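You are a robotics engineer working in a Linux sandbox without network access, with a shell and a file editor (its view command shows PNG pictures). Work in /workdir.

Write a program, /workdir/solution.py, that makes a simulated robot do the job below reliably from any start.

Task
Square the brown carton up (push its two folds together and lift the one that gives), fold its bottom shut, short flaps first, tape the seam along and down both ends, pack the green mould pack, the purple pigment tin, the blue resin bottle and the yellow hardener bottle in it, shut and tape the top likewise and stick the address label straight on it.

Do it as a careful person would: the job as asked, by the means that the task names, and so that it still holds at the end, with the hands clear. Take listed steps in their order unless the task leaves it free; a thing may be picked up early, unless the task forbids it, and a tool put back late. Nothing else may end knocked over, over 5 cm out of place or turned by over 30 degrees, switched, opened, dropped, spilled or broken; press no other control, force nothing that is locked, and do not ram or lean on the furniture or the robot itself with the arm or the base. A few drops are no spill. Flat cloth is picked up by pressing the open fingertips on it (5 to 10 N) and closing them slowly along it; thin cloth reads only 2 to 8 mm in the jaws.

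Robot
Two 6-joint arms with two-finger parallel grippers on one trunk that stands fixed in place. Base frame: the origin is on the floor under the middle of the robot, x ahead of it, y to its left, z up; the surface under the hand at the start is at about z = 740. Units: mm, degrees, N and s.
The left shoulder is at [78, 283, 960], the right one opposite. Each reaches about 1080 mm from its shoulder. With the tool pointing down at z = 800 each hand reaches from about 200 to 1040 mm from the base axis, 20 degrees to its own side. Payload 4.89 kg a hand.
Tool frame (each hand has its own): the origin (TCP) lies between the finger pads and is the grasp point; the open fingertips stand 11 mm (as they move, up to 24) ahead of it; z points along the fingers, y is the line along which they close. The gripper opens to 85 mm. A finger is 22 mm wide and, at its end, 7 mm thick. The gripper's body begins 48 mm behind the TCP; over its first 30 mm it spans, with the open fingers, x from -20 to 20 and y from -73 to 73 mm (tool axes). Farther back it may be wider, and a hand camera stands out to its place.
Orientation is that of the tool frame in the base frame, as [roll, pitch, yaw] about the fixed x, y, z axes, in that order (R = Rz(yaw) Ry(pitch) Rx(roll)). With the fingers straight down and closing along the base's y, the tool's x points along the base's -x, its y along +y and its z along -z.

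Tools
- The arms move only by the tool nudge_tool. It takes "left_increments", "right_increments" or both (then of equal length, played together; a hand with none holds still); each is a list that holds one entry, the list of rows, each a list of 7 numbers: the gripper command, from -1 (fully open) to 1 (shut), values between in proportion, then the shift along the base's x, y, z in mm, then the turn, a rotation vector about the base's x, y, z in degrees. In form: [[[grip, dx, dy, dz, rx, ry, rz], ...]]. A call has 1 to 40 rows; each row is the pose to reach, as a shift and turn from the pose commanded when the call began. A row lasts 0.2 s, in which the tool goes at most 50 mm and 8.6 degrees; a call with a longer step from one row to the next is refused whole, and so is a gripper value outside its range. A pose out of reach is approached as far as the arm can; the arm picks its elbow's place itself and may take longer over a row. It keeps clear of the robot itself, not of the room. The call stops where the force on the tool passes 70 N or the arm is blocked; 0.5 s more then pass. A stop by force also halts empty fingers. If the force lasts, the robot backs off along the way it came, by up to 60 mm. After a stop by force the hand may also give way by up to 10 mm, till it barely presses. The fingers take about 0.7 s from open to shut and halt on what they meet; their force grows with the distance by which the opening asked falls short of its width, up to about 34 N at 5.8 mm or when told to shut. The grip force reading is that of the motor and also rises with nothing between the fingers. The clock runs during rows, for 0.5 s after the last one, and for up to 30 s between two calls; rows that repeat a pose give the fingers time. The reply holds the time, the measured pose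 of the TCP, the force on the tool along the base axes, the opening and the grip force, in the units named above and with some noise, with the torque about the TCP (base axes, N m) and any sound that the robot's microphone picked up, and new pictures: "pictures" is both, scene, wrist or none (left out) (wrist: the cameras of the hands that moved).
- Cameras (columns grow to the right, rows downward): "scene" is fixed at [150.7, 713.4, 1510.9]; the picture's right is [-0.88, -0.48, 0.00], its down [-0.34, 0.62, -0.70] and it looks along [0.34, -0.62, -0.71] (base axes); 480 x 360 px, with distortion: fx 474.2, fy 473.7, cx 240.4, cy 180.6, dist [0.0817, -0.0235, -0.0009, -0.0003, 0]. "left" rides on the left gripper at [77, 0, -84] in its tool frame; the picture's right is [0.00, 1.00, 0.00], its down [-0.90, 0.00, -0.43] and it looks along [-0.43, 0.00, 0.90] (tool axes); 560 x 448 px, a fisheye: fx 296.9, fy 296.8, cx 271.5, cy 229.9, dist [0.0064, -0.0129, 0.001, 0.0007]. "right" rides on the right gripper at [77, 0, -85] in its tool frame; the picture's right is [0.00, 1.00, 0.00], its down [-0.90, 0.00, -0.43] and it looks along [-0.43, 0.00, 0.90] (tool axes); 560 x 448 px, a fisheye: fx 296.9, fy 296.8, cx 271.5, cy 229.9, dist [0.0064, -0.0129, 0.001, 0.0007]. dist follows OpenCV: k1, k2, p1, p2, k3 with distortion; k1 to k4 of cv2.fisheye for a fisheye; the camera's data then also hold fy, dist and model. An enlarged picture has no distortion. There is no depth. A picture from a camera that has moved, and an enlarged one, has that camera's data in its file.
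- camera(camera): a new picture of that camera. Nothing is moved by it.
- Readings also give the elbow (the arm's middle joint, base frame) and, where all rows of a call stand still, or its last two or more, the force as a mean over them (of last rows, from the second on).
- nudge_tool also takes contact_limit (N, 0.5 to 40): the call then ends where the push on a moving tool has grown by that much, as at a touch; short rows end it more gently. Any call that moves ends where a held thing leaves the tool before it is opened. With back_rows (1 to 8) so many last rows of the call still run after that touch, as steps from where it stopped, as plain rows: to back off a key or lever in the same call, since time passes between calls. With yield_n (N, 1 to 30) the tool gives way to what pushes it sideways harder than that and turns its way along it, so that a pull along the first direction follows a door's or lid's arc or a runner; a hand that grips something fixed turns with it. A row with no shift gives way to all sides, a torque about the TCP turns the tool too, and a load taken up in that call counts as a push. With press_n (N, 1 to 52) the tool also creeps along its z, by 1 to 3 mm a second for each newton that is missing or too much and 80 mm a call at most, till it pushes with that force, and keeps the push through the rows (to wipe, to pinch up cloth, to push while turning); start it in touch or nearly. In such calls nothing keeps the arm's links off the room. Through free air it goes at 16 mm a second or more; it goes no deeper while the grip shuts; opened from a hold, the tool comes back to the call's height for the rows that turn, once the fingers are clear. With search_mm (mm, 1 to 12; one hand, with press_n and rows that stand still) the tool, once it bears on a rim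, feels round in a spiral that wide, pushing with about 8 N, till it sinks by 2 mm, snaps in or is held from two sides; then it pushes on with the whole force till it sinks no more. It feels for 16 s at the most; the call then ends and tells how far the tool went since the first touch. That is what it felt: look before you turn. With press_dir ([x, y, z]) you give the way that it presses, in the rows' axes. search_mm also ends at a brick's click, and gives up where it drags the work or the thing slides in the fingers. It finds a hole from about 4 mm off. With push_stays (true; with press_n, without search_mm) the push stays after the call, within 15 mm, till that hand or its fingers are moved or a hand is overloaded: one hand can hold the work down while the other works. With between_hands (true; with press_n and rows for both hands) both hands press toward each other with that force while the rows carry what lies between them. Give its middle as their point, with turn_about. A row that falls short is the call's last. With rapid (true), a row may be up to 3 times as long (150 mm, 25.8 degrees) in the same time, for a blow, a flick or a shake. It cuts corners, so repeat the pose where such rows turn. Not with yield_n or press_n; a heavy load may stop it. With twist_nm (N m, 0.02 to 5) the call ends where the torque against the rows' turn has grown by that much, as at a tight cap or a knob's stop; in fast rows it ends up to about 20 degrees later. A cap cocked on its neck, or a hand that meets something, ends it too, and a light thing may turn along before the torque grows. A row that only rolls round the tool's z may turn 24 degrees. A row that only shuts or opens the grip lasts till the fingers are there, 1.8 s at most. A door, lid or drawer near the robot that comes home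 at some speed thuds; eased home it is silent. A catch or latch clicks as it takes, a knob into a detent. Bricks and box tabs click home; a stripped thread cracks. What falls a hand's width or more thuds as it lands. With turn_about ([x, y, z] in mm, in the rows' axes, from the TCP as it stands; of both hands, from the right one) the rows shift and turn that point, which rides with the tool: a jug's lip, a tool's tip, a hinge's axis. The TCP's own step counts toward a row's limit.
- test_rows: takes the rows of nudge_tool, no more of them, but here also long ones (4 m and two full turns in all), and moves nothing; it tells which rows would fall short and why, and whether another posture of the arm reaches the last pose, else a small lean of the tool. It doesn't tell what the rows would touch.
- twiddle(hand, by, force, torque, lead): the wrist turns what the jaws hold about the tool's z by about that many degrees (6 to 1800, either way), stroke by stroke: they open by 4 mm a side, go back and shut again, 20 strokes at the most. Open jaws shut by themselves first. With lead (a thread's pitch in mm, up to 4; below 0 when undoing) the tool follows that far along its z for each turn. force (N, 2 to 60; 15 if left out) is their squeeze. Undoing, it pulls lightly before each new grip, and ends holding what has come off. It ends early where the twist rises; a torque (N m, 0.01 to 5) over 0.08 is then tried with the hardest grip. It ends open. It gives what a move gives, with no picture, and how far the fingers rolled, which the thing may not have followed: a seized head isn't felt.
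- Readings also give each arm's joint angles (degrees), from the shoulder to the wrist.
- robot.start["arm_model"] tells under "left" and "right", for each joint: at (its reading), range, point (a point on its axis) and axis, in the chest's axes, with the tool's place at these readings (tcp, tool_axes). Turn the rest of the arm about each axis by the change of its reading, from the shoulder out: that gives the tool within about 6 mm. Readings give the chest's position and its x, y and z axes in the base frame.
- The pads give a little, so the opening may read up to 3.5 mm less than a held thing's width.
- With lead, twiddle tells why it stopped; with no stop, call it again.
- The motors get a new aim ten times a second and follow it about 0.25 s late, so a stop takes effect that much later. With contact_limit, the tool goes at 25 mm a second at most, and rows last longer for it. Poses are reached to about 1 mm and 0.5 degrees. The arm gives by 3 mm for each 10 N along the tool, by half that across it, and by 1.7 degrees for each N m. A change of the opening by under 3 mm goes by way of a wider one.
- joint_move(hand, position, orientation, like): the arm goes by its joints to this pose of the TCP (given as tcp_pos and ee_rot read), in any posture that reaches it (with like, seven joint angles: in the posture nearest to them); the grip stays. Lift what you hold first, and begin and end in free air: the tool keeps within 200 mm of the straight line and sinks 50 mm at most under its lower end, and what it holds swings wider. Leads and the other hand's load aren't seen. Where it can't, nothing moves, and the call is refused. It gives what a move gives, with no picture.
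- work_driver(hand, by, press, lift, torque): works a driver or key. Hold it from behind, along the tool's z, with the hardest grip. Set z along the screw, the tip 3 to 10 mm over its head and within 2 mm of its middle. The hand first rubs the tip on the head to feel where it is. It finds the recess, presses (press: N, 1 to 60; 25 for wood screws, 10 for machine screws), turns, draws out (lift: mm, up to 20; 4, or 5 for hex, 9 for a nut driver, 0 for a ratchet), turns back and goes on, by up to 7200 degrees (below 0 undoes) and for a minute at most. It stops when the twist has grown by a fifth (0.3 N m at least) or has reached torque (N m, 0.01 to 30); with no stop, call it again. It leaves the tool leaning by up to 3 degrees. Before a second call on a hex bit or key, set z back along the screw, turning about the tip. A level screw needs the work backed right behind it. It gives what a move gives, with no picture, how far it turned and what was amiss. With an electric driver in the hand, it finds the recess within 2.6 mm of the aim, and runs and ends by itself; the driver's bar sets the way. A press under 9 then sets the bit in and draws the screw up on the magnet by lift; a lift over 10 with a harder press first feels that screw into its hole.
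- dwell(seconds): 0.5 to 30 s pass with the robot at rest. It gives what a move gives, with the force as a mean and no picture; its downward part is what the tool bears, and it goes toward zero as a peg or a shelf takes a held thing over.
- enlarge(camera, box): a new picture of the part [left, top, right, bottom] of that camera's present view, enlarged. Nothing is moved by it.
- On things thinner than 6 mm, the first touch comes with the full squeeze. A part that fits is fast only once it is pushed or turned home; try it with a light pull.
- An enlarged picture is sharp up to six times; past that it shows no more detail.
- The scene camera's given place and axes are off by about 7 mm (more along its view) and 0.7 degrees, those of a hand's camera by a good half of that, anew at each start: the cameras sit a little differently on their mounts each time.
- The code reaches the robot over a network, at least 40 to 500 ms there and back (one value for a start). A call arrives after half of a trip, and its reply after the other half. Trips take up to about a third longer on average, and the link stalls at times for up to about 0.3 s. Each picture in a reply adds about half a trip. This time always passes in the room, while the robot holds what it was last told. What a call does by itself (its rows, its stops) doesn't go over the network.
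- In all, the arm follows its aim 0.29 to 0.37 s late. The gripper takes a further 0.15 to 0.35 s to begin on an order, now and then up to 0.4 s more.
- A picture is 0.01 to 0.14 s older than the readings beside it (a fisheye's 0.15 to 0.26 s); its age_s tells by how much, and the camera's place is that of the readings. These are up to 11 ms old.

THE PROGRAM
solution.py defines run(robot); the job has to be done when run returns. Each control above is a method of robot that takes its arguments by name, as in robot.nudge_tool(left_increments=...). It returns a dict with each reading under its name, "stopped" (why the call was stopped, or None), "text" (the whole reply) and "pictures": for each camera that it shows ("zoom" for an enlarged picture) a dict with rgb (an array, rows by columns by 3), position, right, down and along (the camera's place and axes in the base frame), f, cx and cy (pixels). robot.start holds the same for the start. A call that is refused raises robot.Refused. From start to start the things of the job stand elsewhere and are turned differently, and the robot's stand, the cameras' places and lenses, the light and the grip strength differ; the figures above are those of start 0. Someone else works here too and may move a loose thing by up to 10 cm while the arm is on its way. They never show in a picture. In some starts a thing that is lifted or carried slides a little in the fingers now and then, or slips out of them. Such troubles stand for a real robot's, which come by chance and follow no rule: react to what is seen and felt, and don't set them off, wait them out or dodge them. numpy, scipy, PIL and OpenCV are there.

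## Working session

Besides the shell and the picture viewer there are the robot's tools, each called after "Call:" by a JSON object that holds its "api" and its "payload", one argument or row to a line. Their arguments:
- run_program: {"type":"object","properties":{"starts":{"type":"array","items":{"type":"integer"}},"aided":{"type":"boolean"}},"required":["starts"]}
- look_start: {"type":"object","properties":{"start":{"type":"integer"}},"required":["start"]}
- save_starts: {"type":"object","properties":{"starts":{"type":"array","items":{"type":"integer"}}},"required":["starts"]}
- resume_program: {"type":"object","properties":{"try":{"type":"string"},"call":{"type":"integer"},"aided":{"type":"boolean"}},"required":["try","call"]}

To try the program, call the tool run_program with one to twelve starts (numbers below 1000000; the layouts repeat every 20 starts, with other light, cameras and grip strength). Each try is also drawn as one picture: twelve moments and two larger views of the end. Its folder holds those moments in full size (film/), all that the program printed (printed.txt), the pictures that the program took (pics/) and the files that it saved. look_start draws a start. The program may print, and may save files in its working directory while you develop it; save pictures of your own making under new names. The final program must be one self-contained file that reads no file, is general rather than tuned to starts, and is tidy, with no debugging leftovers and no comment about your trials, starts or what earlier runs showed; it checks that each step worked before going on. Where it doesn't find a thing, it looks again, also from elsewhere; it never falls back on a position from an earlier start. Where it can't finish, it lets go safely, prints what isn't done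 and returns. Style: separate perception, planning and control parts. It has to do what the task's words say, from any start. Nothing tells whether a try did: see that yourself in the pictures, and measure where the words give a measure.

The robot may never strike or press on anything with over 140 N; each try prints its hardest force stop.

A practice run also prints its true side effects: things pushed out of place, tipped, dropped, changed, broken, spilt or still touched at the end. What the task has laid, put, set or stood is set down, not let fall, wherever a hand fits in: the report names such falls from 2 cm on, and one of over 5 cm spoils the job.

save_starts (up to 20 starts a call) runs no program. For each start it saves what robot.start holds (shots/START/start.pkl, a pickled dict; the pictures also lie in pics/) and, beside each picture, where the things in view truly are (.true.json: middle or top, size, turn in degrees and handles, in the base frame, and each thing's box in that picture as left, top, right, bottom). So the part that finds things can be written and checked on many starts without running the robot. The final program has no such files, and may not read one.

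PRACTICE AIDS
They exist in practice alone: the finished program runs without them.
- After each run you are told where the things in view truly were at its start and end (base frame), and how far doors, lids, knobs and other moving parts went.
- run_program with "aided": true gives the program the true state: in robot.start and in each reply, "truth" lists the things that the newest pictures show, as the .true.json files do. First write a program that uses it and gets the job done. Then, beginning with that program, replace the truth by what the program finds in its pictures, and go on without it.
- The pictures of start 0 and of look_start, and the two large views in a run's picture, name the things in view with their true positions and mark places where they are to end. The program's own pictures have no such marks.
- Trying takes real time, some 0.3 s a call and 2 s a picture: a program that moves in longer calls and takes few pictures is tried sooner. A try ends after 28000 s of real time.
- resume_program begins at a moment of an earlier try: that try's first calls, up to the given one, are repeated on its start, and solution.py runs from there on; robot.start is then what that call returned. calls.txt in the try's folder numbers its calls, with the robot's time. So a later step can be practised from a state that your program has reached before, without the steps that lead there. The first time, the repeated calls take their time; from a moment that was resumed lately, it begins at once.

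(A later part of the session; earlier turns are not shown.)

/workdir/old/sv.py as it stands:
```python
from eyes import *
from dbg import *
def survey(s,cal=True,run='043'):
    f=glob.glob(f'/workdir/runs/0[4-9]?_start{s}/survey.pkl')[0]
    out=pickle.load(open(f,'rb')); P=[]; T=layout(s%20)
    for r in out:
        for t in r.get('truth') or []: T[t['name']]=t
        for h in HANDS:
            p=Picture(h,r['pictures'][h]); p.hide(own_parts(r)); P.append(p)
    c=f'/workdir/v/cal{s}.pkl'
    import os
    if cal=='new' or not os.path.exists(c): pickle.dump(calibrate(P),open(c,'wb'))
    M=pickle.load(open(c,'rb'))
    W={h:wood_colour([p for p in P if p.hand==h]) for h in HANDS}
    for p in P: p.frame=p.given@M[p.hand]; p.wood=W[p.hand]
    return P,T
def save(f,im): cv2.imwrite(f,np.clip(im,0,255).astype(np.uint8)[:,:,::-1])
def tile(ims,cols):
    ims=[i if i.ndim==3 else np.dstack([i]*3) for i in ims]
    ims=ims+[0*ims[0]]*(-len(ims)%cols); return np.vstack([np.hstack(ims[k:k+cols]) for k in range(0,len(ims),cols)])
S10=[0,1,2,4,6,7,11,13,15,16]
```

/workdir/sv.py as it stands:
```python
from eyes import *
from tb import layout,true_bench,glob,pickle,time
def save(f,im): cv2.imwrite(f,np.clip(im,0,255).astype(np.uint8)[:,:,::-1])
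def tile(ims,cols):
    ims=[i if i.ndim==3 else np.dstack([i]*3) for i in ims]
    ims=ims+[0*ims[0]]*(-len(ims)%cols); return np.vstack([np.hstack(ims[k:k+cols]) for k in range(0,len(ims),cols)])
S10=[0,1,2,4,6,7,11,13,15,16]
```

```bash
cd /workdir; sed -n 400,768p plan.py; cat dev.py
```

```text
    return plan_carries(carton, (route(way, ahead) for way in (1, -1) for ahead in (25, 0, 55, -30)), obstacles)


def flap_push(carton, wall, angle, reach, tilt, opening, gap=0):
    """Tool pose whose fingers bear on a flap's outer face, `reach` from its hinge."""
    R, out, along = leaning(tilt), vec(cos(angle), 0, sin(angle)), vec(-sin(angle), 0, cos(angle))
    hinge = Z * HINGE[wall % 2] + out * BOARD
    if angle < -tilt:
        return carton.wall(wall) @ fingertip(hinge + FLAP * along + (FLAP - reach) * R[:, 2] + gap * R[:, 0], R, opening, -1)
    return carton.wall(wall) @ fingertip(hinge + reach * along + out * (gap + 11 * abs(out @ R[:, 0])), R, opening)


def folding(carton, left):
    """Both hands fold a pair of flaps in, far enough to stay when they spring back."""
    walls, short = {"left": left, "right": (left + 2) % 4}, left % 2 == SHORT
    opening, first = 14 if short else 60, min(carton.upper[list(walls.values())]) - 4

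    def poses(angles, gap=0):
        return {hand: [flap_push(carton, wall, angle, 48 if short else np.interp(angle, (30, 84), (50, 40)),
                                 np.interp(angle, *(((60, 120), (15, 10)) if short else ((-40, 0), (42, 30)))), opening, gap)
                       for angle in angles] for hand, wall in walls.items()}

    def raised(stage, up, out):
        return {hand: [path[0] + up * Z + out * carton.wall(walls[hand]).R[:, 0]] for hand, path in stage.items()}

    middle, last, rest = (100, 160, 65) if short else (45, 93, 25)
    first = min(first, rest)
    beside = poses([first], 14)
    return Motion({hand: opening for hand in HANDS}, above=raised(beside, 70, 0 if short else 40), beside=beside,
                  fold=poses([*np.arange(first, middle, 14), middle]), crease=poses(np.linspace(middle, last, 6)[1:]),
                  back=poses(np.linspace(last, rest, 7)[1:]), away=raised(poses([rest]), 100, 40 if short else 70))


def plan_folding(carton, kind, obstacles):
    return roomiest((folding(carton, left) for left in ((0, 2) if kind == SHORT else (1,))), obstacles)


def splaying(carton):
    """Both hands bend the long flaps outward, out of the way of the packing."""
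    def poses(angles, gap=0, rise=0):
        def pose(angle):
            R, inward = leaning(15), vec(-cos(angle), 0, sin(angle))
            return fingertip(Z * (HINGE[LONG] + rise) + 48 * vec(sin(angle), 0, cos(angle)) + inward * (gap + 11 * abs(inward @ R[:, 0])), R, 60)
        return {hand: [carton.wall(wall) @ pose(angle) for angle in angles] for hand, wall in zip(HANDS, (1, 3))}

    return Motion({hand: 60 for hand in HANDS}, above=poses([0], 12, 50), inside=poses([0], 12), bend=poses([0, 15, 30, 45, 60, 75, 90, 100, 110]),
                  back=poses([90, 75, 60]), clear=poses([50], 10), away=poses([50], 10, 80))


# ================================================================ planning: taping

FAR_TILT, NEAR_TILTS, CUT_TILTS = -5, (58, 56, 54), (50, 44, 38, 33, 28)


def gun_pose(carton, x, z, tilt):
    """The gun with its roller on the seam's line, ready to roll toward -x."""
    R = rz(-90) @ ry(90) @ rz(tilt)
    return carton.frame @ Frame(vec(x, 0, z) - R @ ROLLER, R)


def tape_route(first, last):
    """Stations of the roller: x, z, the gun's tilt, the slope of the surface's normal from upright, the force.

    The gun's tilt goes from `first` at the far end to `last` at the near end."""
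    wall, top = END + ROLLER_RADIUS, TOP + ROLLER_RADIUS

    def along(xs):
        return [(x, top, np.interp(x, (-80, -40, 0, 40, 88), (last, 42, 25, 10, first)), 0, np.interp(x, (-80, -20), (5.5, 9))) for x in xs]

    return dict(near=[(wall + 30, 60, first, 90, 0), (wall + 15, -2, first, 90, 0)],
                up=[(wall, z, first, 90, 4.5) for z in (-2, 10, 22, 34)],
                corner=[(wall, TOP - 6, first, 90, 4.5)] + [(END + 12 * sin(a), TOP + 12 * cos(a), first, a, 4) for a in (90, 60, 30, 0)],
                held=along((88, 72, 56, 40)), free=along((24, 8, -8, -24, -42, -60, -78)), edge=along((-92,)),
                hop=[(x, z, last, 0, 0) for x, z in ((-104, top), (-112, 58), (-116, 46), (-116, 33))],
                down=[(-wall, z, last, -90, 5) for z in (33, 24, 15, 6, -3)],
                cut=[(-wall, -3, tilt, -90, 3.5) for tilt in CUT_TILTS],
                off=[(-wall - 30, -3, 45, -90, 0), (-wall - 40, 70, 45, -90, 0)])


def holding(carton, x, pitch, yaw):
    """The left hand's poses, with its openings, as it comes down on both long flaps and shuts them."""
    return [(carton.frame @ fingertip(vec(x, 0, z), ry(pitch) @ rz(yaw) @ DOWN, opening), opening)
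            for z, opening in ((135, 85), (85, 85), (78, 70), (68, 56), (58, 44), (49, 44))]


def plan_taping(carton, grip, obstacles):
    """The gun's motion, and the left hand's holds at the near and at the far end while it rolls."""
    loads = {"right": carried(grip.inverse(), GUN_BALLS)}

    def gun(route, *stages):
        return [gun_pose(carton, *station[:3]) @ grip for stage in stages for station in route[stage][::2] + route[stage][-1:]]

    def with_hold(path, x, pitch, yaw):
        hold = holding(carton, x, pitch, yaw)
        motion = Motion({"left": 70, "right": 22}, loads, roll={"left": [hold[0][0]] + [hold[-1][0]] * len(path), "right": path[:1] + path})
        motion.hold = hold
        return motion

    def best_hold(path, x, pitches):
        return roomiest((with_hold(path, x, pitch, yaw) for yaw in (0, 180) for pitch in pitches), obstacles)

    def ending(tilt):
        route = tape_route(FAR_TILT, tilt)
        motion = best_hold(gun(route, "off", "cut", "down", "hop", "edge"), 60, (0, 10, -10))
        motion.route = route
        return motion

    last = best_of(map(ending, NEAR_TILTS), lambda motion: motion.margin, 15)[0]
    return Series([best_hold(gun(last.route, "near", "up", "corner", "held"), -55, (-10, -20, 0)),
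                   roomiest([Motion({"right": 22}, loads, roll={"right": gun(last.route, "free")})], obstacles), last])


def pivoting(gun, grip, angles):
    """Tool poses that keep the grip's orientation while the gun pivots in the jaws with its head on the table."""
    tip = vec(141, -18, -GUN_HEIGHT)
    return [Frame(gun @ (tip + ry(angle) @ (HANDLE - tip)), grip.R) for angle in angles]


def plan_gun_pick(gun, obstacles):
    """The right hand takes the handle with its camera toward the head; the jaws may turn the gun a little."""
    def picking(tilt, skew):
        grip = gun @ Frame(HANDLE, rz(skew) @ leaning(-tilt))
        turned = gun @ Frame(HANDLE, rz(skew)) - gun.R @ rz(skew) @ HANDLE
        inward, pivot = unit((COLUMN["right"] - grip.p) * (1, 1, 0)), pivoting(turned, grip, np.linspace(0, 32 - tilt, 3)[1:])
        motion = Motion({"right": 60}, down={"right": [grip + 130 * Z + 15 * inward, grip + 45 * Z, grip]},
                        pivot={"right": [*pivot, pivot[-1] + 55 * Z]}, up={"right": [grip + 190 * Z + 40 * inward]})
        motion.hand, motion.tilt, motion.grip, motion.gun = "right", tilt, grip, turned
        motion.freight = np.vstack([carried(turned + rise * Z, GUN_BALLS) for rise in (0, 40)]) if skew else motion.freight
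        return motion

    straight = roomiest((picking(tilt, 0) for tilt in (15, 22, 28, 8)), obstacles)
    if straight.ease >= TIGHT and straight.margin > 3:
        return straight
    return roomiest((picking(tilt, skew) for skew in (0, -7, 7, -14, 14, -20, 20) for tilt in (15, 22, 28)), obstacles, 12)


# ================================================================ planning: goods and label


# Grips of the goods: the fingers' tilt from the item's axis, and the slope from upright along which they come near.
STANDING_GRIPS = ((3, 0), (20, 20), (-20, 20), (35, 35), (-35, 35), (40, 75), (-40, 75))
RAISING_GRIPS = ((50, 15), (-40, 15))
LYING_GRIPS = [(side * tilt, slope) for tilt, slope in ((90, 0), (70, 0), (110, 0), (130, 40), (145, 65), (35, 65)) for side in (1, -1)]


def goods_grip(item, tilt):
    deeper = item.width * np.interp(abs(tilt), (35, 40, 90), (0, 0.125, 0.25))
    return fingertip(Z * (item.height - item.depth + 3), rz(90) @ leaning(-tilt), item.width) @ Frame(deeper * Z)


def picking(item, foot, hand, tilt, slope):
    """The way to an item that is to be taken or set down."""
    grip = goods_grip(item, tilt)
    pose = foot @ grip
    out = unit(-pose.R[:, 2] * (1, 1, 0))
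    near = 45 * (out * sin(slope) + Z * cos(slope))
    far = near + (85 + 50 * (foot.p[2] > TABLE + 1)) * (out * sin(slope / 2) + Z * cos(slope / 2))
    motion = Motion({hand: item.width + 16}, down={hand: [pose + far, pose + near, pose]})
    motion.hand, motion.grip, motion.foot, motion.tilt, motion.slope = hand, grip, foot, tilt, slope
    motion.freight = np.vstack([item.balls(foot + shift) for shift in (near / 2, near, (near + far) / 2)])
    return motion


def plan_pick(item, foot, grips, obstacles, hands=HANDS):
    def twist(option):
        pose = foot.turned(option[1]) @ goods_grip(item, 0)
        return abs(joints_for(option[0], pose.p, pose.R)[5]) + 400 * (option[0] == "left")

    options = sorted(itertools.product(hands, range(0, 360, 15 if stands(foot) and not item.square else 90)), key=twist)
    return roomiest((picking(item, foot.turned(yaw), hand, tilt, slope) for tilt, slope in grips for hand, yaw in options
                     if stands(foot) or foot.turned(yaw).R[2, 1] * np.sign(tilt) < -0.9), obstacles)


def plan_packing_pick(item, foot, obstacles):
    return plan_pick(item, foot, [(item.tilt, item.tilt - 3)], obstacles)


def plan_parking_pick(item, foot, obstacles, hands=HANDS):
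    """Any grip of a standing item; of a lying one, if there is room, a grip in which it can be stood up."""
    pick = plan_pick(item, foot, STANDING_GRIPS if stands(foot) else RAISING_GRIPS, obstacles, hands)
    return pick if stands(foot) or pick.margin > 3 else plan_pick(item, foot, LYING_GRIPS, obstacles, hands)


def plan_put(item, bench, hand, yaws=(0, 180)):
    """The way of a held item to the free place in the carton that is nearest to its own."""
    carton, obstacles = bench.carton, bench.obstacles()
    packed = [other.block(foot) for other, foot in bench.goods.items() if other is not item and bench.inside(other)]
    swept = np.sqrt(FLAP ** 2 - (HINGE[SHORT] - FLOOR - item.height) ** 2) if not item.lean else 5
    limit = vec(HALF[SHORT] - swept, HALF[LONG] - 0.5) - item.width / 2

    def putting(x, y, yaw):
        lean = np.sign(x) * item.lean * (abs(x) > 30)
        edge = -np.sign(lean) * item.width / 2 * X
        feet = [carton.frame @ Frame(vec(x * part, y * part, FLOOR + z) + edge, ry(-lean)) @ Frame(-edge, rz(yaw))
                for z, part in ((185, 0.6), (88, 0.85), (0, 1))]
        motion = Motion({hand: item.width + 10}, down={hand: [foot @ goods_grip(item, item.tilt) for foot in feet]})
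        motion.hand, motion.yaw, motion.foot = hand, yaw, carton.frame @ Frame((x, y, FLOOR - 1), rz(yaw))
        return motion

    def room(motion):
        free = balls_to(item.balls(motion.foot), packed)
        return min(free, motion.room(obstacles) + 2) if free > 0 else free - 10

    steps = (0, -3, 3, -6, 6, *range(-132, 133, 12))
    places = sorted({tuple(np.clip(vec(x, y) + item.place, -limit, limit)) for x in steps for y in steps}, key=lambda place: norm(vec(*place) - item.place))
    return best_of((putting(*place, yaw) for place in places for yaw in yaws), room, 4, 40)[0]


def plan_parking(item, pick, bench, spot, busy):
    """The way down to a free place for an item, clear of some motions and good for taking it from there."""
    obstacles, low = bench.obstacles(item), busy.balls
    carton = upright(spot, SPLAYED)
    later, low = bench.obstacles(item, "carton") + [carton.hull()], low[low[:, 2] - low[:, 3] < TABLE + 140]
    here = (*item.middle(pick.foot)[:2], pick.foot.yaw)
    start = on_table(*here) if abs(pick.tilt) < 60 else item.lying(*here).turned(180 * (pick.tilt < 0))

    def room(place):
        block = item.block(place)
        if not bench.supports(block.corners()):
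            return -np.inf
        free = min(0.5 * balls_to(low, [block]), balls_to(item.balls(place), obstacles + later[-1:]) - 15)
        if free > 3:
            free = min(free, picking(item, place, pick.hand, pick.tilt, pick.slope).room(obstacles))
        if free > 3 and stands(place):
            return min(free, picking(item, place, pick.hand, item.tilt, 0).room(later))
        return min(free, plan_pick(item, place, RAISING_GRIPS, obstacles).margin) if free > 3 else free

    moves = itertools.product(range(-400, 401, 20), range(-400, 401, 20), (0, 90, -90, 180))
    moves = sorted(moves, key=lambda move: np.hypot(*move[:2]) + abs(move[2]))
    place, margin = best_of((moved(start, move) for move in moves), room, 18, 4000)
    require(margin > 3, f"there is no room to move the {item} aside")
    return picking(item, place, pick.hand, pick.tilt, pick.slope)


def pinching(slope, roll):
    """Fingers along +x and sloping down, closing across a sheet."""
    return ry(slope - 90) @ rz(roll) @ DOWN


def plan_peeling(label, obstacles):
    """The right hand pinches the label's free end and draws it off the feeder."""
    def peeling(slope, roll):
        pose = label @ fingertip(vec(PINCH - 47, 0, LABEL_HEIGHT - 1.5 + 10 * sin(slope)), pinching(slope, roll), 0)
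        back = -label.R[:, 0]
        motion = Motion({"right": 30}, near={"right": [pose + 45 * back + 70 * Z, pose + 40 * back]}, pinch={"right": [pose]},
                        draw={"right": [pose + 65 * back + 6 * Z]}, up={"right": [pose + 75 * back + 130 * Z]})
        motion.roll = roll
        return motion

    return roomiest((peeling(slope, roll) for slope in (25, 30, 35, 40) for roll in (90, -90)), obstacles)


DABS = [(10, 180), (0, 180), (10, 0), (20, 180)]  # pitch and yaw of the fingers that press the label on


def label_place(carton, side):
    return carton.frame @ Frame((0, 33 * side, TOP))


def dab(place, x, z, pitch, yaw):
    return place @ fingertip(vec(x, 0, z), ry(pitch) @ rz(yaw) @ DOWN, 20)


def plan_labelling(carton, roll, obstacles, seat=Frame()):
    """The right hand lays the label down from its far end; the left one holds it and the carton while the right lets go."""
    def labelling(side, slope, *lean):
        place, overhang = label_place(carton, side), LABEL_PART - PINCH

        def lay(x, z):
            tool = place @ fingertip(vec(x, 0, z) - overhang * vec(cos(slope), 0, -sin(slope)), pinching(slope, roll), 0)
            return pinched_label(tool) @ (pinched_label(tool) @ seat).inverse() @ tool

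        arc = [lay(50 - 66 * cos(angle), 66 * sin(angle)) for angle in (46, 38, 25, 12, 4, 1)]
        out = [arc[-1] + place.R @ vec(x, 0, z) for x, z in ((-13, 2), (-26, 4), (-36, 30), (-46, 64))]
        aside = dab(place, 60, 150, *lean) + place.R[:, 1] * 100
        motion = Motion({"left": 20, "right": 16}, lay={"left": [aside] * 7, "right": [lay(0, 110), *arc]},
                        press={"left": [dab(place, 17, z, *lean) for z in (70, 8)], "right": arc[-1:] * 2},
                        out={"left": [dab(place, 17, 0, *lean)] * len(out), "right": out})
        motion.side = side
        return motion

    return roomiest((labelling(side, slope, *lean) for side in (-1, 1) for slope in (32, 38) for lean in DABS), obstacles)


def plan_smoothing(carton, side, obstacles):
    """The left hand presses each part of the label on."""
    def smoothing(*lean):
        place = label_place(carton, side)
        return Motion({"left": 20}, above={"left": [dab(place, 0, 130, *lean)]},
                      dabs={"left": [dab(place, x * LABEL_PART, 8, *lean) for x in (1, 0, -1)]})

    return roomiest(itertools.starmap(smoothing, DABS), obstacles)


# ================================================================ planning: the work spot


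def bottom_up(spot, upper=OPEN):
    return Carton(spot, upper).set_down()


def upright(spot, upper=OPEN):
    return Carton(spot, upper, SHUT).set_down()


def closing_steps(bench, carton):
    """Planners for the motions that shut and tape the carton's upper end."""
    folded = carton.changed(upper=FOLDED).blocks()
    return [lambda *without: plan_taping(carton, USUAL_GRIP, bench.obstacles("carton", "gun", *without)),
            lambda *without: plan_gun_pick(bench.gun, bench.obstacles("carton", "gun", *without) + folded),
            lambda *without: plan_folding(carton, SHORT, bench.obstacles("carton", *without)),
            lambda *without: plan_folding(carton, LONG, bench.obstacles("carton", *without))]


def steps_before_packing(bench, bottom_spot, top_spot):
    return [lambda *without: plan_turning_over(bottom_up(bottom_spot, SHUT), top_spot, bench.obstacles("carton", *without)),
            lambda *without: roomiest([splaying(upright(top_spot))], bench.obstacles("carton", *without)),
            *closing_steps(bench, bottom_up(bottom_spot))]


def steps_at_top_spot(bench, spot):
    return [*closing_steps(bench, upright(spot, SPLAYED)), *steps_before_packing(bench, spot, spot)[:2],
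            lambda *without: plan_peeling(bench.label, bench.obstacles("carton", "label", *without) + upright(spot, SHUT).blocks()),
            lambda *without: plan_labelling(upright(spot), 90, bench.obstacles("carton", "label", *without))]


def plan_spot(bench, steps_at, wish):
    """A place on the table near a wished one that has room for some steps, and few goods in the way."""
    order, best = list(range(len(steps_at(wish)))), 0

    def room(spot):
        nonlocal best
        steps, margin = steps_at(spot), np.inf
        for k in list(order):
            margin = min(margin, steps[k](*GOODS).margin)
            if margin <= best + 0.5:
                order.insert(0, order.pop(order.index(k)))
                return -np.inf
        best = margin
        return margin

    def cost(spot):
        zone = Block(spot @ Frame(10 * X), (290, 290, 100), 40)
        crowd = sum(zone.distance(foot.p) < item.width / 2 for item, foot in bench.goods.items())
        return norm(spot.p - wish.p) + 2.5 * abs(spot.yaw - wish.yaw) + 60 * crowd

    obstacles, outline = bench.obstacles("carton", *GOODS), Block(Frame((0, 0, 50)), (220, 170, 100)).balls(5)
    spots = [on_table(x, y, yaw) for x in range(390, 700, 25) for y in range(-95, 230, 25) for yaw in range(-45, 46, 15)]
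    spots = (spot for spot in sorted(spots, key=cost)
             if bench.supports(spot @ patch((-100, 100), (-70, 70))) and balls_to(carried(spot, outline), obstacles) > 0)
    spot, margin = best_of(itertools.islice(spots, 400), room, 14, 200)
    require(margin > 2, "there is no room on the table to work on the carton")
    return spot


def plan_spots(bench):
    """Where the carton's bottom is shut, and where it is packed and its top is shut."""
    top_spot = plan_spot(bench, lambda spot: steps_at_top_spot(bench, spot), on_table(515, 30))
    return plan_spot(bench, lambda spot: steps_before_packing(bench, spot, top_spot), top_spot), top_spot


def plan_making_up(bench, flat, spot):
    """The motions that bring the flat carton to its place, square it and stand it on the work spot."""
    planners = [lambda *without: plan_squaring(flat, bench.obstacles("carton", *without)),
                lambda *without: plan_standing_up(squared(flat), spot, bench.obstacles("carton", *without))]
    if flat is not bench.flat:
        planners.append(lambda *without: plan_drag(bench.flat, flat, bench.obstacles("carton", *without)))
    return Series(map(sparing, planners))
"""dev harness: logs every call, keeps pictures with the truth, lets the truth overrule wrong perception"""
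import sys,time,pickle,traceback,os
import work
from work import *
np.set_printoptions(precision=1,suppress=True,linewidth=200)
LOG=None; TR={}; STATE=dict(n=0,step='',job=None)
def log(*a):
    global LOG
    LOG=LOG or open('log.txt','w'); print(*a,file=LOG,flush=True)
def carton_truth(T):
    o=[]
    for t in T:
        if t['name']=='brown carton': o.append('C%s y%.0f t%.0f'%(np.array(t['centre']),t['yaw'],t['tilt']))
        elif 'brown carton' in t['name'] and 'now' in t: o.append('%s=%.0f'%(''.join(w[:2] for w in t['name'].split()[2:]),t['now']))
    return ' '.join(sorted(o))
def slim(b):
    return b and dict(flat=b.flat,gun=b.gun,label=b.label,goods={i.name:f for i,f in b.goods.items()},carton=b.carton,taken={str(t) for t in b.taken})
class Spy:
    def __init__(s,robot): s.r=robot; s.start=robot.start; s.Refused=robot.Refused; s.keep(robot.start,'start')
    def keep(s,r,where):
        job=STATE['job']; T=r.get('truth') or []
        for t in T:
            old=TR.get(t['name'])
            if old and 'centre' in t and 'brown' not in t['name'] and (norm(vec(*old['centre'])-t['centre'])>4 or abs(old.get('tilt',0)-t.get('tilt',0))>5): log('   ** moved',t['name'],old['centre'],'->',t['centre'],'yaw',old.get('yaw'),t.get('yaw'),'tilt',t.get('tilt'))
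            TR[t['name']]=t
        STATE['seen']={t['name']:t for t in T}
        if T: log('   truth',carton_truth(T))
        o=dict(r); o['pictures']={k:{**p,'rgb':cv2.imencode('.png',p['rgb'])[1]} for k,p in r['pictures'].items()}
        os.makedirs('snaps',exist_ok=True)
        pickle.dump(dict(reply=o,where=where,step=STATE['step'],bench=job and slim(job.bench),loads=job and dict(job.arms.loads),cameras=job and job.lookout.cameras),open('snaps/%03d.pkl'%STATE['n'],'wb'))
    def __getattr__(s,name):
        def call(**k):
            aim=dict(STATE['job'].arms.aim); r=getattr(s.r,name)(**k); STATE['n']+=1
            def e(h): return 'e%s'%(np.array(r[h+'_tcp_pos'])-aim[h].p-k[h+'_increments'][0][-1][1:4]).round(1) if h+'_increments' in k and not r['stopped'] else ''
            st=[f for f in traceback.extract_stack() if f.filename.endswith('work.py') and f.name not in('follow','move','<lambda>','run')]
            where='.'.join(f.name for f in st[-4:])+':%d'%max([f.lineno for f in st[-2:]] or [0])
            hs=[h for h in HANDS if h+'_increments' in k] or HANDS
            log('%d t%.0f %s'%(STATE['n'],r['clock'],where),*['%s%s%s F%s o%.1f'%(h[0],np.array(r[h+'_tcp_pos']).round().astype(int),e(h),np.array(r.get(h+'_mean force',r[h+'_ft_force'])),r[h+'_opening']) for h in hs],
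                ('STOP '+r['stopped'][:70]) if r['stopped'] else '',('HEARD '+r['heard']) if r.get('heard') else '','UNREACH '+r['text'][max(0,r['text'].index('out of reach')-30):][:200].replace('\n',' ') if 'out of reach' in r['text'] else '')
            if r.get('pictures'): s.keep(r,where)
            return r
        return call
def true_pose(bench,thing,T):
    if thing=='gun': t=T.get('red tape gun'); return t and Frame(t['centre'],rz(t['yaw']))
    if thing=='label': t=T.get('address label'); return None if not t or t['centre'][2]>830 else on_table(*t['centre'][:2],t['yaw']+90)
    if thing in GOODS:
        t=T.get(thing.name)
        return None if not t or t.get('tilt',0)>15 else on_table(*t['centre'][:2],bench.goods[thing].yaw+wrap(t['yaw']-bench.goods[thing].yaw,90)*thing.square,bench.floors(vec(*t['centre']))[0])
    t=T.get('brown carton')
    if t is None: return None
    if bench.carton is None: return on_table(*t['centre'][:2],t['yaw']+90)@Frame((0,-62,0))
    return true_carton(bench.carton,t).frame
def true_carton(c,t):
    k=min((1,3),key=lambda k:norm(c.wall(k)@(1.75,0,0)-t['centre'])); w=c.wall(k)
    if abs(w.R[2,0])<.5: yaw=wrap(t['yaw']-heading(w.R[:,0]),90) if abs(w.R[2,1])<.5 else 0
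    else: yaw=wrap(t['yaw']-heading(w.R[:,1]),90)
    c=c.changed(frame=moved(c.frame,(0,0,yaw)))
    return c.changed(frame=c.frame+(t['centre']-c.wall(k)@(1.75,0,0))*(1,1,0))
def install(overrule):
    find=Lookout.find
    def find2(s,thing,pictures):
        t0=time.process_time(); got=find(s,thing,pictures); true=true_pose(s.bench,thing,STATE['seen']); known=s.bench.pose(thing)
        def err(a,b): return 'None' if a is None or b is None else '%s %.1f'%((a.p-b.p)[:2],wrap(rotvec(a.R@b.R.T)[2],90)*(thing not in GOODS[1:]))
        log('   find',thing,'got-true',err(got,true),'| known-true',err(known,true),'| got-known',err(got,known),'%.1fs'%(time.process_time()-t0))
        if overrule and true is not None and (got is None or norm((got.p-true.p)[:2])>5): log('   !! OVERRULED'); return true
        return got
    Lookout.find=find2
    fa=Lookout.find_anywhere
    def fa2(s,thing,pictures):
        got=fa(s,thing,pictures); t=STATE['seen'].get('red tape gun' if thing=='gun' else str(thing),{})
        if thing in GOODS or thing=='gun': log('   anywhere',thing,got and ((thing.middle(got) if thing in GOODS else got.p),'axis',got.R[:,2]*10,'yaw %.0f'%got.yaw),'true',[t.get(k) for k in('centre','yaw','tilt')])
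        return got
    Lookout.find_anywhere=fa2
    li=Lookout.look_inside
    def li2(s,hand):
        r=li(s,hand); c=true_pose(s.bench,'carton',STATE['seen']) or s.bench.carton.frame
        log('   inside',[str(i) for i in r],*['%s%s t%.0f'%(i.colour,c.inverse()@t['centre'],t.get('tilt',0)) for i in GOODS for t in [STATE['seen'].get(i.name)] if t and (s.bench.inside(i))],
            *['HELD %s%s t%.0f'%(i.colour,s.arms.pose(hand).inverse()@t['centre']-goods_grip(i,i.tilt).inverse()@i.middle(Frame()),t.get('tilt',0)) for i in GOODS for t in [STATE['seen'].get(i.name)] if t and i in s.bench.taken])
        return r
    Lookout.look_inside=li2
    def wrapf(name,fmt):
        f=getattr(work,name)
        def g(*a,**k):
            r=f(*a,**k); log('   '+name,fmt(r,*a)); return r
        setattr(work,name,g)
    wrapf('place_carton',lambda r,*a:'%s yaw %.1f score %.2f upper %s'%(r[0].frame.p,r[0].frame.yaw,r[1],r[0].upper))
    wrapf('find_skew',lambda r,*a:'%s yaw %.1f skew %.1f score %.2f'%(r[0].frame.p,r[0].frame.yaw,r[0].skew,r[1]))
    wrapf('find_held_label',lambda r,*a:r and '%s %.1f'%(r.p,r.yaw))
    wrapf('find_tape',lambda r,*a:r)
    wrapf('find_grip',lambda r,*a:r and '%s %.1f'%(r.p,rotvec(r.R@leaning(0).T)[1]))
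    wrapf('find_stuck_label',lambda r,p,place:r and '%s %.1f'%(place.inverse()@r.p,wrap(r.yaw-place.yaw,180)))
    ap=Job.approach
    def approach(s,thing,*a,**k):
        m=ap(s,thing,*a,**k); log('   approached',thing,'margin %.0f'%m.margin); return m
    Job.approach=approach
def play(robot,overrule=True,first=0,last=99,state=None,patch=None):
    install(overrule); robot=Spy(robot); job=STATE['job']=Job(robot)
    if patch: patch(job)
    if state:
        S=pickle.load(open(state,'rb')); b=S['bench']; names={i.name:i for i in GOODS}
        b.goods={names[i.name]:f for i,f in b.goods.items()}; b.taken={names.get(str(t),t) for t in b.taken}; b.packed={names[i.name] for i in getattr(b,'packed',())}
        job.bench=job.lookout.bench=b; job.lookout.cameras=S['cameras']; vars(job).update(S['job']); job.arms.openings=S['openings']; job.arms.settle(HANDS,hold=3); first=S['k']
    for k,(name,step) in list(enumerate(job.steps()))[first:last]:
        STATE['step']=name; log('=====',k,name,'after call',STATE['n'])
        if job.bench:
            job.bench.fixed[0].view.results={}
            pickle.dump(dict(k=k,bench=job.bench,cameras=job.lookout.cameras,openings=job.arms.openings,job={a:v for a,v in vars(job).items() if a not in('arms','lookout','bench')}),open('state%d.pkl'%k,'wb'))
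        try: step()
        except Exception as e:
            log('FAILED',name,repr(e),traceback.format_exc()); print('FAILED',name,repr(e)[:200]); break
    else: print('ALL DONE')
    print('clock',job.arms.reply['clock'],'calls',STATE['n'])
    try: job.lookout.snap(HANDS); job.arms.let_go()
    except Exception: pass
```

```bash
cd /workdir; cat lg.sh; ls runs | tail -20; for r in 052_start52 052_start53 051_start40; do echo == $r; awk '/===== 13/{f=1} f' runs/$r/log.txt | cut -c1-200 | grep -v "place_carton\|truth" | head -48; done
```

```text
#!/bin/bash
# lg.sh RUN FROM TO : compact log between two call numbers
awk -v a=$2 -v b=$3 '/^[0-9]+ t/{n=$1} n>=a&&n<=b' runs/$1/log.txt | grep -v "travel:\|snap.settle\|   truth $\|^  File\|^    [a-z~^]" | sed -E 's/^([0-9]+ t[0-9]+) ([a-z_]+\.)*([a-z_]+\.[a-z_]+:[0-9]+)/\1 \3/; s/stopped in row ([0-9]+) \((.)[a-z]+ hand\): the (.{12}).{0,34}/\1\2 \3/; s/ +/ /g; s/\[ /[/g; s/ ..tofl=-?0//g; s/ ..bofl=-?0//g' | cut -c1-${4:-170}
048_start20
048_start21
048_start24
048_start26
048_start27
048_start35
049_start0
050_start0
051_start40
051_start44
051_start45
051_start47
051_start48
051_start49
052_start50
052_start51
052_start52
052_start53
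052_start54
052_start56
== 052_start52
===== 13 stick the label on after call 364
365 t880 go_to.go_to.travel.<genexpr>:127 r[ 566 -159  903]e[-0.3 -0.1  0.1] F[-0.6  0.3 -0.5] o30.7   
366 t881 approach.in_place.snap.settle:197 r[ 566 -159  903]e[-0.4  0.1 -0.1] F[-0.   0.2  0. ] o30.7   
   find label got-true [-0.7 -1.2] 0.4 | known-true [ 0.1 -0.9] 0.0 | got-known [-0.9 -0.3] 0.4 0.1s
   approached label margin 20
367 t883 label.lay_label.peel:783 r[ 571 -158  831]e[-0.2  0.5 -1.6] F[ 0.5 -0.5 -0.3] o30.7   
368 t885 label.lay_label.peel:783 r[ 612 -152  832]e[ 1.2 -0.5 -0.8] F[-0.1 -0.7 -0.2] o30.7   
369 t887 label.lay_label.peel.grip:757 r[ 612 -152  832]e[ 1.4 -0.4 -0.8] F[-0.6 -0.2  0.2] o0.1   
370 t890 label.lay_label.peel:783 r[ 546 -163  840]e[ 0.1 -0.6  0.9] F[-1.   0.8 -0.2] o0.1   
371 t893 label.lay_label.peel:783 r[ 537 -163  963]e[0.6 1.5 0.4] F[-0.2 -0.8 -0.5] o0.1   
372 t894 lay_label.peel.snap.settle:197 r[ 537 -163  964]e[0.8 1.6 0.5] F[0.1 0.1 0.1] o0.1   
   ** moved address label [663.0, -141.0, 815.0] -> [593.0, -151.0, 939.0] yaw -80.0 -80.0 tilt 17
   find label got-true None | known-true None | got-known None 0.0s
373 t896 go_to.go_to.travel.<genexpr>:127 l[ 583   98 1020]e[0.3 0.4 0.2] F[-0.7 -0.6  0.6] o19.6 r[483  -2 982]e[ 0.2 -0.3 -0.6] F[-0.4 -0.3 -0.2] o0.1   
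374 t897 approach.in_place.snap.settle:197 l[ 583   98 1020]e[0.1 0.3 0.4] F[-0.1 -0.1  0.5] o19.6 r[483  -1 983]e[-0.   0.1 -0.2] F[ 0.3  0.1 -0.2] o0.1   
   ** moved address label [593.0, -151.0, 939.0] -> [538.0, 0.0, 956.0] yaw -80.0 -90.0 tilt 19
   find carton got-true [ 0.9 -0.4] 0.4 | known-true [1.2 0.1] 0.7 | got-known [-0.2 -0.5] -0.3 0.3s
   approached carton margin 22
375 t899 lay_label.hold_label_over_carton.snap.settle:197 l[ 583   98 1020]e[0.2 0.2 0.1] F[-0.3 -0.1 -0.4] o19.6   
   find_held_label [ 2.4 -7.8  0. ] -12.1
376 t900 go_to.go_to.travel.<genexpr>:127 l[ 583   98 1020]e[0.2 0.3 0.4] F[-0.2 -0.3  0.2] o19.6 r[478  -7 980]e[-0.6 -0.2 -0.9] F[0.2 0.6 0.2] o0.1   
377 t905 label.lay_label:795 l[ 583   98 1020]e[0.2 0.3 0.4] F[-0.1 -0.3  0.8] o19.6 r[463  -8 872]e[ 0.7 -0.8 -0.2] F[ 0.1 -1.1 -0.1] o0.1   
378 t907 label.lay_label:795 l[540  -1 878]e[0.4 0.5 0.4] F[ 0.3 -0.6  0.7] o19.6   
379 t908 label.lay_label.touch:786 l[540  -1 872] F[ 0.8 -0.4  1.4] o19.6 STOP stopped in row 5 (left hand): the force on the tool changed by as much  
380 t910 label.lay_label.press.shift:78 l[540  -2 872]e[ 0.  -0.1  2.4] F[-0.7  0.5  5.9] o19.6   
381 t912 label.lay_label.press.shift:78 l[540  -2 872]e[ 0.3 -0.3  3.6] F[-1.   0.8  8.5] o20.2   
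382 t913 label.lay_label.press.shift:78 l[540  -2 872]e[ 0.4 -0.2  4.4] F[-0.2 -0.6 11. ] o19.7   
383 t915 label.lay_label.release.grip:89 r[464  -8 872]e[ 2.2 -0.5  0. ] F[ 4.3  0.8 -1.7] o15.6   
384 t918 label.lay_label:795 r[453  -8 873]e[ 3.8 -0.8 -0.8] F[ 9.2  0.1 -2.5] o15.6   
385 t920 label.lay_label:795 r[440  -8 875]e[ 3.6 -0.8 -0.9] F[ 8.2  0.3 -1.4] o15.6   
386 t922 label.lay_label:795 r[426  -8 900]e[ 0.1 -1.5 -1.5] F[-0.5  0.1  0.2] o16.1   
387 t924 label.lay_label:795 r[416  -8 934]e[ 0.1 -0.7 -1.3] F[-0.2 -0.   0.1] o16.1   
388 t926 label.lay_label.shift:791 l[539  -3 906]e[-0.3 -1.2 -1.4] F[-0.1  0.3  0.1] o19.5   
389 t929 go_to.go_to.travel.<genexpr>:127 l[522  -1 999]e[-0.8  0.5 -0.3] F[1.  0.2 0. ] o19.5 r[ 482 -330 1099]e[ 1.8 -0.1 -1.2] F[-0.3  0.2 -0.2] o16.1   
390 t930 approach.in_place.snap.settle:197 l[522  -1 999]e[-0.8  0.6 -0.5] F[ 0. -0. -0.] o19.5   
   ** moved green mould pack [517.0, -6.0, 764.0] -> [491.0, -5.0, 764.0] yaw 89.0 87.0 tilt 0
   ** moved purple pigment tin [461.0, 41.0, 763.0] -> [436.0, 44.0, 763.0] yaw 150.0 149.0 tilt 0
   ** moved blue resin bottle [508.0, 75.0, 783.0] -> [483.0, 76.0, 783.0] yaw -133.0 -134.0 tilt 0
   ** moved yellow hardener bottle [532.0, 41.0, 778.0] -> [507.0, 41.0, 778.0] yaw 3.0 2.0 tilt 0
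   ** moved address label [538.0, 0.0, 956.0] -> [484.0, -344.0, 1042.0] yaw -90.0 180.0 tilt 57
   find carton got-true [ 5.1 -1.6] -0.7 | known-true [26.4 -0.9] 1.7 | got-known [-21.3  -0.7] -2.4 0.1s
391 t933 take_looks.go_to.travel.<genexpr>:127 l[ 592  135 1028]e[ 0.4 -0.6 -2.8] F[0.7 0.2 0.2] o85.3 r[ 446  -75 1028]e[ 0.7 -1.3 -2.9] F[0.3 0.4 0.4] o85.1   
392 t934 search.take_looks.snap.settle:197 l[ 592  135 1028]e[ 0.4 -0.9 -2.9] F[-0.  -0.2  0.4] o85.3 r[ 446  -75 1028]e[ 0.9 -2.  -2.8] F[ 0.1 -0.2  0.1] o85.1   
   ** moved address label [484.0, -344.0, 1042.0] -> [441.0, -50.0, 989.0] yaw 180.0 -125.0 tilt 57
   find carton got-true [0.2 0.2] 0.2 | known-true [26.4 -0.9] 1.7 | got-known [-26.2   1.1] -1.5 0.3s
393 t937 go_to.go_to.travel.<genexpr>:127 l[494  -2 999]e[-1.4 -0.8 -0.4] F[-0.1 -0.8 -1.1] o20.7 r[ 480 -331 1100]e[-0.5 -1.2 -0.3] F[0.2 0.  0.4] o85.1   
394 t938 approach.in_place.snap.settle:197 l[494  -1 999]e[-1.5 -0.6 -0.3] F[-0.2  0.2  0.1] o20.7   
   ** moved address label [441.0, -50.0, 989.0] -> [482.0, -314.0, 1058.0] yaw -125.0 -180.0 tilt 52
== 052_start53
===== 13 stick the label on after call 400
401 t1088 go_to.go_to.travel.<genexpr>:127 r[590  32 908]e[-0.3  0.6  2.2] F[-0.6  0.4 -0.8] o29.8   
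402 t1090 approach.in_place.snap.settle:197 r[590  31 907]e[-0.4  0.5  2.1] F[-0.2 -0.1  0. ] o29.8   
   find label got-true [0.1 0.8] 0.4 | known-true [0.1 2.2] 0.3 | got-known [-0.  -1.4] 0.0 0.1s
   approached label margin 2
403 t1092 label.lay_label.peel:783 r[596  29 836]e[1.2 0.8 1. ] F[-0.5  0.2  0. ] o29.8   
404 t1094 label.lay_label.peel:783 r[630   9 836]e[0.2 0.1 1.1] F[-0.6 -0.1  0.6] o30.4   
405 t1096 label.lay_label.peel.grip:757 r[631   9 836]e[ 0.6 -0.7  0.9] F[-0.7  0.4  0.3] o0.3   
406 t1100 label.lay_label.peel:783 r[573  39 842]e[ 0.1 -1.1  1.1] F[0.3 0.4 0.9] o0.3   
407 t1102 label.lay_label.peel:783 r[564  45 966]e[-0.3 -0.3  0.8] F[-0.4  0.  -0.3] o0.3   
408 t1104 lay_label.peel.snap.settle:197 r[564  45 966]e[-0.3 -0.3  0.5] F[-0.   0.3 -0.1] o0.3   
   ** moved address label [676.0, -18.0, 815.0] -> [605.0, 22.0, 920.0] yaw -119.0 -119.0 tilt 48
   find label got-true None | known-true None | got-known None 0.0s
409 t1106 go_to.go_to.travel.<genexpr>:127 l[ 564  257 1020]e[-0.2 -0.5  0.4] F[0.4 0.4 0.9] o20.1 r[494 134 980]e[-0.5  0.1  1.1] F[0.3 0.8 0.7] o0.3   
410 t1108 approach.in_place.snap.settle:197 l[ 564  257 1020]e[-0.1 -0.6  0.3] F[ 0.4 -0.1 -0.1] o20.1 r[494 133 980]e[-0.3 -0.3  0.9] F[0. 0. 0.] o0.3   
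   ** moved address label [605.0, 22.0, 920.0] -> [545.0, 147.0, 941.0] yaw -119.0 -74.0 tilt 41
   find carton got-true [1.  0.4] 0.6 | known-true [2.  1.6] 0.1 | got-known [-1.  -1.2] 0.5 0.3s
   approached carton margin 41
411 t1110 lay_label.hold_label_over_carton.snap.settle:197 l[ 564  257 1020]e[-0.  -0.4  0.2] F[ 0.1  0.1 -0.1] o20.1   
   find_held_label [ 6.9 -0.3  0. ] -0.4
412 t1112 go_to.go_to.travel.<genexpr>:127 l[ 564  257 1020]e[-0.1 -0.6  0.4] F[-0.4  0.1 -0.2] o20.1 r[489 132 984]e[0.1 0.2 1.2] F[ 0.2 -0.6 -0.7] o0.3   
413 t1116 label.lay_label:795 l[ 564  257 1020]e[-0.1 -0.5  0.3] F[-0.3 -0.1  0.5] o20.1 r[474 127 875]e[ 0.2 -0.3  0.8] F[-1.1  0.  -0.1] o0.3   
414 t1119 label.lay_label:795 l[550 151 877]e[-1.5  0.8 -0.7] F[-0.1  0.5  0.6] o20.1   
415 t1120 label.lay_label.touch:786 l[550 150 871] F[-0.5  0.3  2. ] o20.1 STOP stopped in row 5 (left hand): the force on the tool changed by as much  
416 t1122 label.lay_label.press.shift:78 l[550 150 870]e[ 0.1 -0.1  2.5] F[-2.   0.1  7.2] o20.1   
417 t1124 label.lay_label.press.shift:78 l[550 150 870]e[ 0.2 -0.2  3.5] F[-2.2  0.5 10.1] o20.1   
418 t1127 label.lay_label.release.grip:89 r[474 127 875]e[ 0.3 -0.3  1. ] F[ 0.4  0.1 -0.2] o16.1   
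419 t1129 label.lay_label:795 r[461 124 877]e[0.1 0.4 1.2] F[ 0.1 -0.2  0. ] o16.1   
420 t1131 label.lay_label:795 r[449 120 879]e[-0.1 -0.3  1.3] F[-0.3 -0.1  0.1] o16.1   
421 t1134 label.lay_label:795 r[439 117 905]e[ 0.1 -0.2  1.3] F[-0.2 -0.1 -0.3] o16.1   
422 t1137 label.lay_label:795 r[429 114 940]e[-0.2 -0.2  1.5] F[-0.   0.1 -0.1] o16.1   
423 t1138 label.lay_label.shift:791 l[549 151 906]e[-0.4  1.1 -0.8] F[ 0.1 -0.1 -0.1] o20.1   
424 t1142 go_to.go_to.travel.<genexpr>:127 l[536 146 999]e[ 0.8  0.4 -0.3] F[-0.1  0.6 -0.1] o20.1 r[ 481 -329 1102]e[1.  0.6 1.9] F[0.3 0.4 0.8] o16.1   
425 t1144 approach.in_place.snap.settle:197 l[536 146 999]e[ 0.9  0.4 -0.5] F[-0.2  0.3 -0.1] o20.1   
   ** moved address label [545.0, 147.0, 941.0] -> [530.0, 143.0, 845.0] yaw -74.0 -73.0 tilt 1
   find carton got-true [5.5 1.6] 0.7 | known-true [1.  1.6] 0.1 | got-known [4.5 0. ] 0.6 0.1s
   approached carton margin 45
426 t1146 label:797 l[566 156 878]e[-0.5  1.1  0.8] F[-0.2 -0.8 -0.1] o20.1   
427 t1148 label.touch:798 l[567 155 870] F[ 0.7  0.1 -0.1] o20.1 STOP stopped in row 5 (left hand): the force on the tool changed by as much  
428 t1149 label.shift:799 l[567 154 896]e[-0.4 -1.3  0.4] F[0.  0.5 0.3] o20.1   
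429 t1151 label:797 l[535 145 877]e[ 0.5 -0.3  0.1] F[ 0.6  0.7 -0.3] o20.1   
430 t1153 label.touch:798 l[535 145 871] F[0.3 0.  1.2] o20.1 STOP stopped in row 5 (left hand): the force on the tool changed by as much  
431 t1154 label.shift:799 l[535 145 895]e[-0.1  0.  -0.5] F[-0.2  0.4  0. ] o20.1   
432 t1156 label:797 l[503 135 877]e[ 0.7 -0.8 -0.4] F[ 0.6  0.9 -0.1] o20.1   
433 t1158 label.touch:798 l[503 136 871] F[-1.   0.3  1.2] o20.1 STOP stopped in row 5 (left hand): the force on the tool changed by as much  
434 t1159 label.shift:799 l[502 136 895]e[-0.3 -0.1 -0.4] F[ 0.  -0.6 -0.1] o20.1   
435 t1160 label.shift:800 l[502 136 945]e[-0.5 -0.1 -0.9] F[-0.3  0.  -0.5] o20.1   
436 t1163 take_looks.go_to.travel.<genexpr>:127 l[ 595  280 1031]e[ 0.1 -0.2  0.4] F[-0.5  0.8  0.2] o85.4 r[ 449   72 1033]e[1.  0.6 2.1] F[ 0.   0.2 -0.1] o85.1   
== 051_start40
===== 13 stick the label on after call 375
376 t1039 go_to.go_to.travel.<genexpr>:127 r[ 471 -120  903]e[0.6 0.  0.4] F[-0.3  0.2  0.6] o30.1   
377 t1040 approach.in_place.snap.settle:197 r[ 471 -120  903]e[ 0.6 -0.1  0.4] F[0.2 0.1 0.1] o30.1   
   find label got-true [0.8 0.7] 1.0 | known-true [1.  0.8] 0.3 | got-known [-0.2 -0. ] 0.7 0.1s
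   approached label margin 40
378 t1042 label.peel:750 r[ 476 -120  834]e[ 0.1 -0.   1.3] F[ 0.8  0.2 -0.4] o30.1   
379 t1044 label.peel:750 r[ 515 -119  834]e[-0.4  0.4  1.4] F[0.4 0.2 0.3] o30.1   
380 t1047 label.peel.grip:725 r[ 515 -120  834]e[-0.1 -0.   0.9] F[-1.1 -0.1  0.2] o0.3   
381 t1051 label.peel:750 r[ 450 -120  840]e[-0.3 -0.3  0.5] F[ 0.4  0.  -0.7] o0.3   
382 t1053 label.peel:750 r[ 440 -120  964]e[-0.5  0.3  0.9] F[ 0.  -0.7  0. ] o0.3   
383 t1054 label.peel.snap.settle:197 r[ 440 -120  964]e[-0.4  0.4  1.2] F[ 0.1  0.1 -0.1] o0.3   
   ** moved address label [568.0, -120.0, 815.0] -> [487.0, -120.0, 924.0] yaw -90.0 -88.0 tilt 44
   find label got-true None | known-true None | got-known None 0.1s
384 t1057 go_to.go_to.travel.<genexpr>:127 l[ 530  119 1019]e[ 0.1  0.8 -0.7] F[1.  0.1 0.4] o20.3 r[431  18 983]e[-0.2  0.4  0.3] F[-0.5 -0.8 -0.6] o0.3   
385 t1058 approach.in_place.snap.settle:197 l[ 530  118 1018]e[ 0.1  0.7 -0.8] F[-0.   0.3 -0.2] o20.3 r[431  18 983]e[-0.1  0.4  0.3] F[ 0.2 -0.2  0. ] o0.3   
   ** moved address label [487.0, -120.0, 924.0] -> [476.0, 18.0, 941.0] yaw -88.0 -88.0 tilt 46
   find carton got-true [-1.3  1.1] -0.2 | known-true [-0.6  0.6] -0.1 | got-known [-0.8  0.5] -0.2 0.5s
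   approached carton margin 13
386 t1061 label.hold_label_over_carton.snap.settle:197 l[ 530  118 1018]e[-0.1  0.4 -0.5] F[-0.   0.   0.1] o20.3   
   find_held_label [1.2 0.2 0. ] 1.7
387 t1063 go_to.go_to.travel.<genexpr>:127 l[ 530  118 1020]e[0.5 0.1 0.5] F[ 0.  -0.5  0. ] o20.3 r[429  20 984]e[-0.6  0.1  0.5] F[1.2 0.2 0.3] o0.3   
388 t1068 label:751 l[ 530  118 1020]e[0.4 0.1 0.5] F[0.2 0.6 0.2] o20.3 r[413  20 876]e[-0.6  0.1  1.3] F[-0.8 -0.3  0.3] o0.3   
389 t1070 label:752 l[486  18 876]e[-0.3 -0.4 -0.8] F[ 0.   0.6 -0.8] o20.3   
390 t1072 label.touch:753 l[486  18 871] F[-0.3  0.6  1.1] o20.3 STOP stopped in row 4 (left hand): the force on the tool changed by as much  
391 t1074 label.release.grip:89 r[413  20 876]e[-0.4  0.   1.3] F[-0.1  0.2 -0.1] o15.9   
392 t1078 label:755 r[367  19 940]e[-0.4 -0.6  1.2] F[-0.4  0.3 -0.2] o15.9   
393 t1080 label.shift:756 l[486  18 902]e[-0.2  0.2  0.1] F[ 0.4  0.5 -1.3] o20.3   
394 t1083 label.travel.<genexpr>:127 r[ 449 -330 1101]e[-1.2  0.   1.3] F[-0.7 -0.7  1.1] o15.9   
395 t1085 label:759 l[436  18 877]e[-0.4 -0.4 -0. ] F[0.2 0.1 0.6] o20.3   
396 t1087 label.touch:760 l[436  18 871] F[-0.5  0.   0.8] o20.3 STOP stopped in row 5 (left hand): the force on the tool changed by as much  
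397 t1088 label.shift:761 l[437  18 895]e[ 0.6  0.8 -0.5] F[ 0.9 -0.1  1.4] o20.3   
398 t1090 label:759 l[471  18 877]e[ 0.9  0.6 -0.5] F[-0.2  0.2  0. ] o20.3   
399 t1091 label.touch:760 l[470  18 870] F[ 0.7 -0.1  0.6] o20.3 STOP stopped in row 5 (left hand): the force on the tool changed by as much  
400 t1093 label.shift:761 l[471  18 895]e[ 0.9  1.  -0.4] F[-0.3 -0.1 -0.2] o20.3   
401 t1094 label:759 l[503  19 877]e[ 0.4  1.4 -0. ] F[-0.2  0.   0.6] o20.3   
402 t1096 label.touch:760 l[503  19 870] F[-2.   1.   1.4] o20.3 STOP stopped in row 6 (left hand): the force on the tool changed by as much  
403 t1097 label.shift:761 l[503  19 894]e[-0.3  0.2 -0.5] F[-0.7 -0.3  0.5] o20.3   
404 t1099 label.shift:762 l[503  19 945]e[-0.3  0.   0.4] F[ 0.2  0.  -0.8] o20.3   
405 t1102 take_looks.go_to.travel.<genexpr>:127 l[ 539  122 1084]e[-0.3 -0.6 -0. ] F[ 0.1  0.6 -0.8] o85.2 r[ 392  -86 1086]e[0.1 0.3 1.7] F[-0.5  0.6  0.3] o85.4   
406 t1103 search.take_looks.snap.settle:197 l[ 539  122 1084]e[ 0.1 -0.3 -0.2] F[-0.  -0.  -0.3] o85.2 r[ 393  -87 1086]e[0.2 0.1 1.7] F[0.1 0.1 0.1] o85.4   
   ** moved green mould pack [468.0, 13.0, 764.0] -> [415.0, 3.0, 765.0] yaw -90.0 -107.0 tilt 0
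   ** moved purple pigment tin [412.0, 65.0, 763.0] -> [377.0, 69.0, 763.0] yaw -127.0 -144.0 tilt 0
   ** moved blue resin bottle [457.0, 96.0, 783.0] -> [429.0, 85.0, 783.0] yaw 2.0 -15.0 tilt 0
   ** moved yellow hardener bottle [481.0, 63.0, 778.0] -> [443.0, 47.0, 778.0] yaw 88.0 71.0 tilt 0
   ** moved address label [476.0, 18.0, 941.0] -> [415.0, 8.0, 845.0] yaw -88.0 -107.0 tilt 0
   find_stuck_label [-49.8  -9.3   0. ] -16.3
FAILED stick the label on Failed('the label is crooked') Traceback (most recent call last):
  File "/workdir/dev.py", line 108, in play
```

```bash
cd /workdir; cat sn.py; python3 sn.py 052_start52 366r 372r 374l 374r 375l 390l
```

```text
"""load snaps of a run"""
import pickle,sys,glob
from work import *
from sv import save,tile
np.set_printoptions(precision=2,suppress=True,linewidth=200)
def snap(run,n):
    S=pickle.load(open(f'/workdir/runs/{run}/snaps/{n:03d}.pkl','rb')); r=S['reply']
    for p in r['pictures'].values(): p['rgb']=cv2.imdecode(p['rgb'],1)
    S['pics']=(S['cameras'] or Cameras()).pictures(r,S['loads'] or {}); S['T']={t['name']:t for t in r.get('truth') or []}
    return S
def snaps(run,where=''):
    for f in sorted(glob.glob(f'/workdir/runs/{run}/snaps/*.pkl')):
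        S=pickle.load(open(f,'rb'))
        if where in S['where']+' '+S['step']: yield f.split('/')[-3],int(f[-7:-4])
def bright(im): return np.clip(im*(150/np.percentile(im,80)),0,255)
if __name__=='__main__':
    run=sys.argv[1]; ims=[]
    for n in sys.argv[2:]:
        h=n[-1] if n[-1] in 'lr' else ''
        for p in snap(run,int(n.rstrip('lr')))['pics']:
            if p.hand.startswith(h):
                im=bright(p.rgb).astype(np.uint8); cv2.putText(im,n.rstrip('lr')+p.hand[0],(5,20),0,.7,(255,255,0),2); ims.append(im)
    save('v/a.png',tile(ims,min(len(ims),3 if len(ims)!=4 else 2)))
def state(run,k):
    St=pickle.load(open(f'/workdir/runs/{run}/state{k}.pkl','rb')); b=St['bench']; names={i.name:i for i in GOODS}
    b.goods={names[i.name]:f for i,f in b.goods.items()}; b.taken={names.get(str(t),t) for t in b.taken}; b.packed={names[i.name] for i in b.packed}
    return b,St['job']
```

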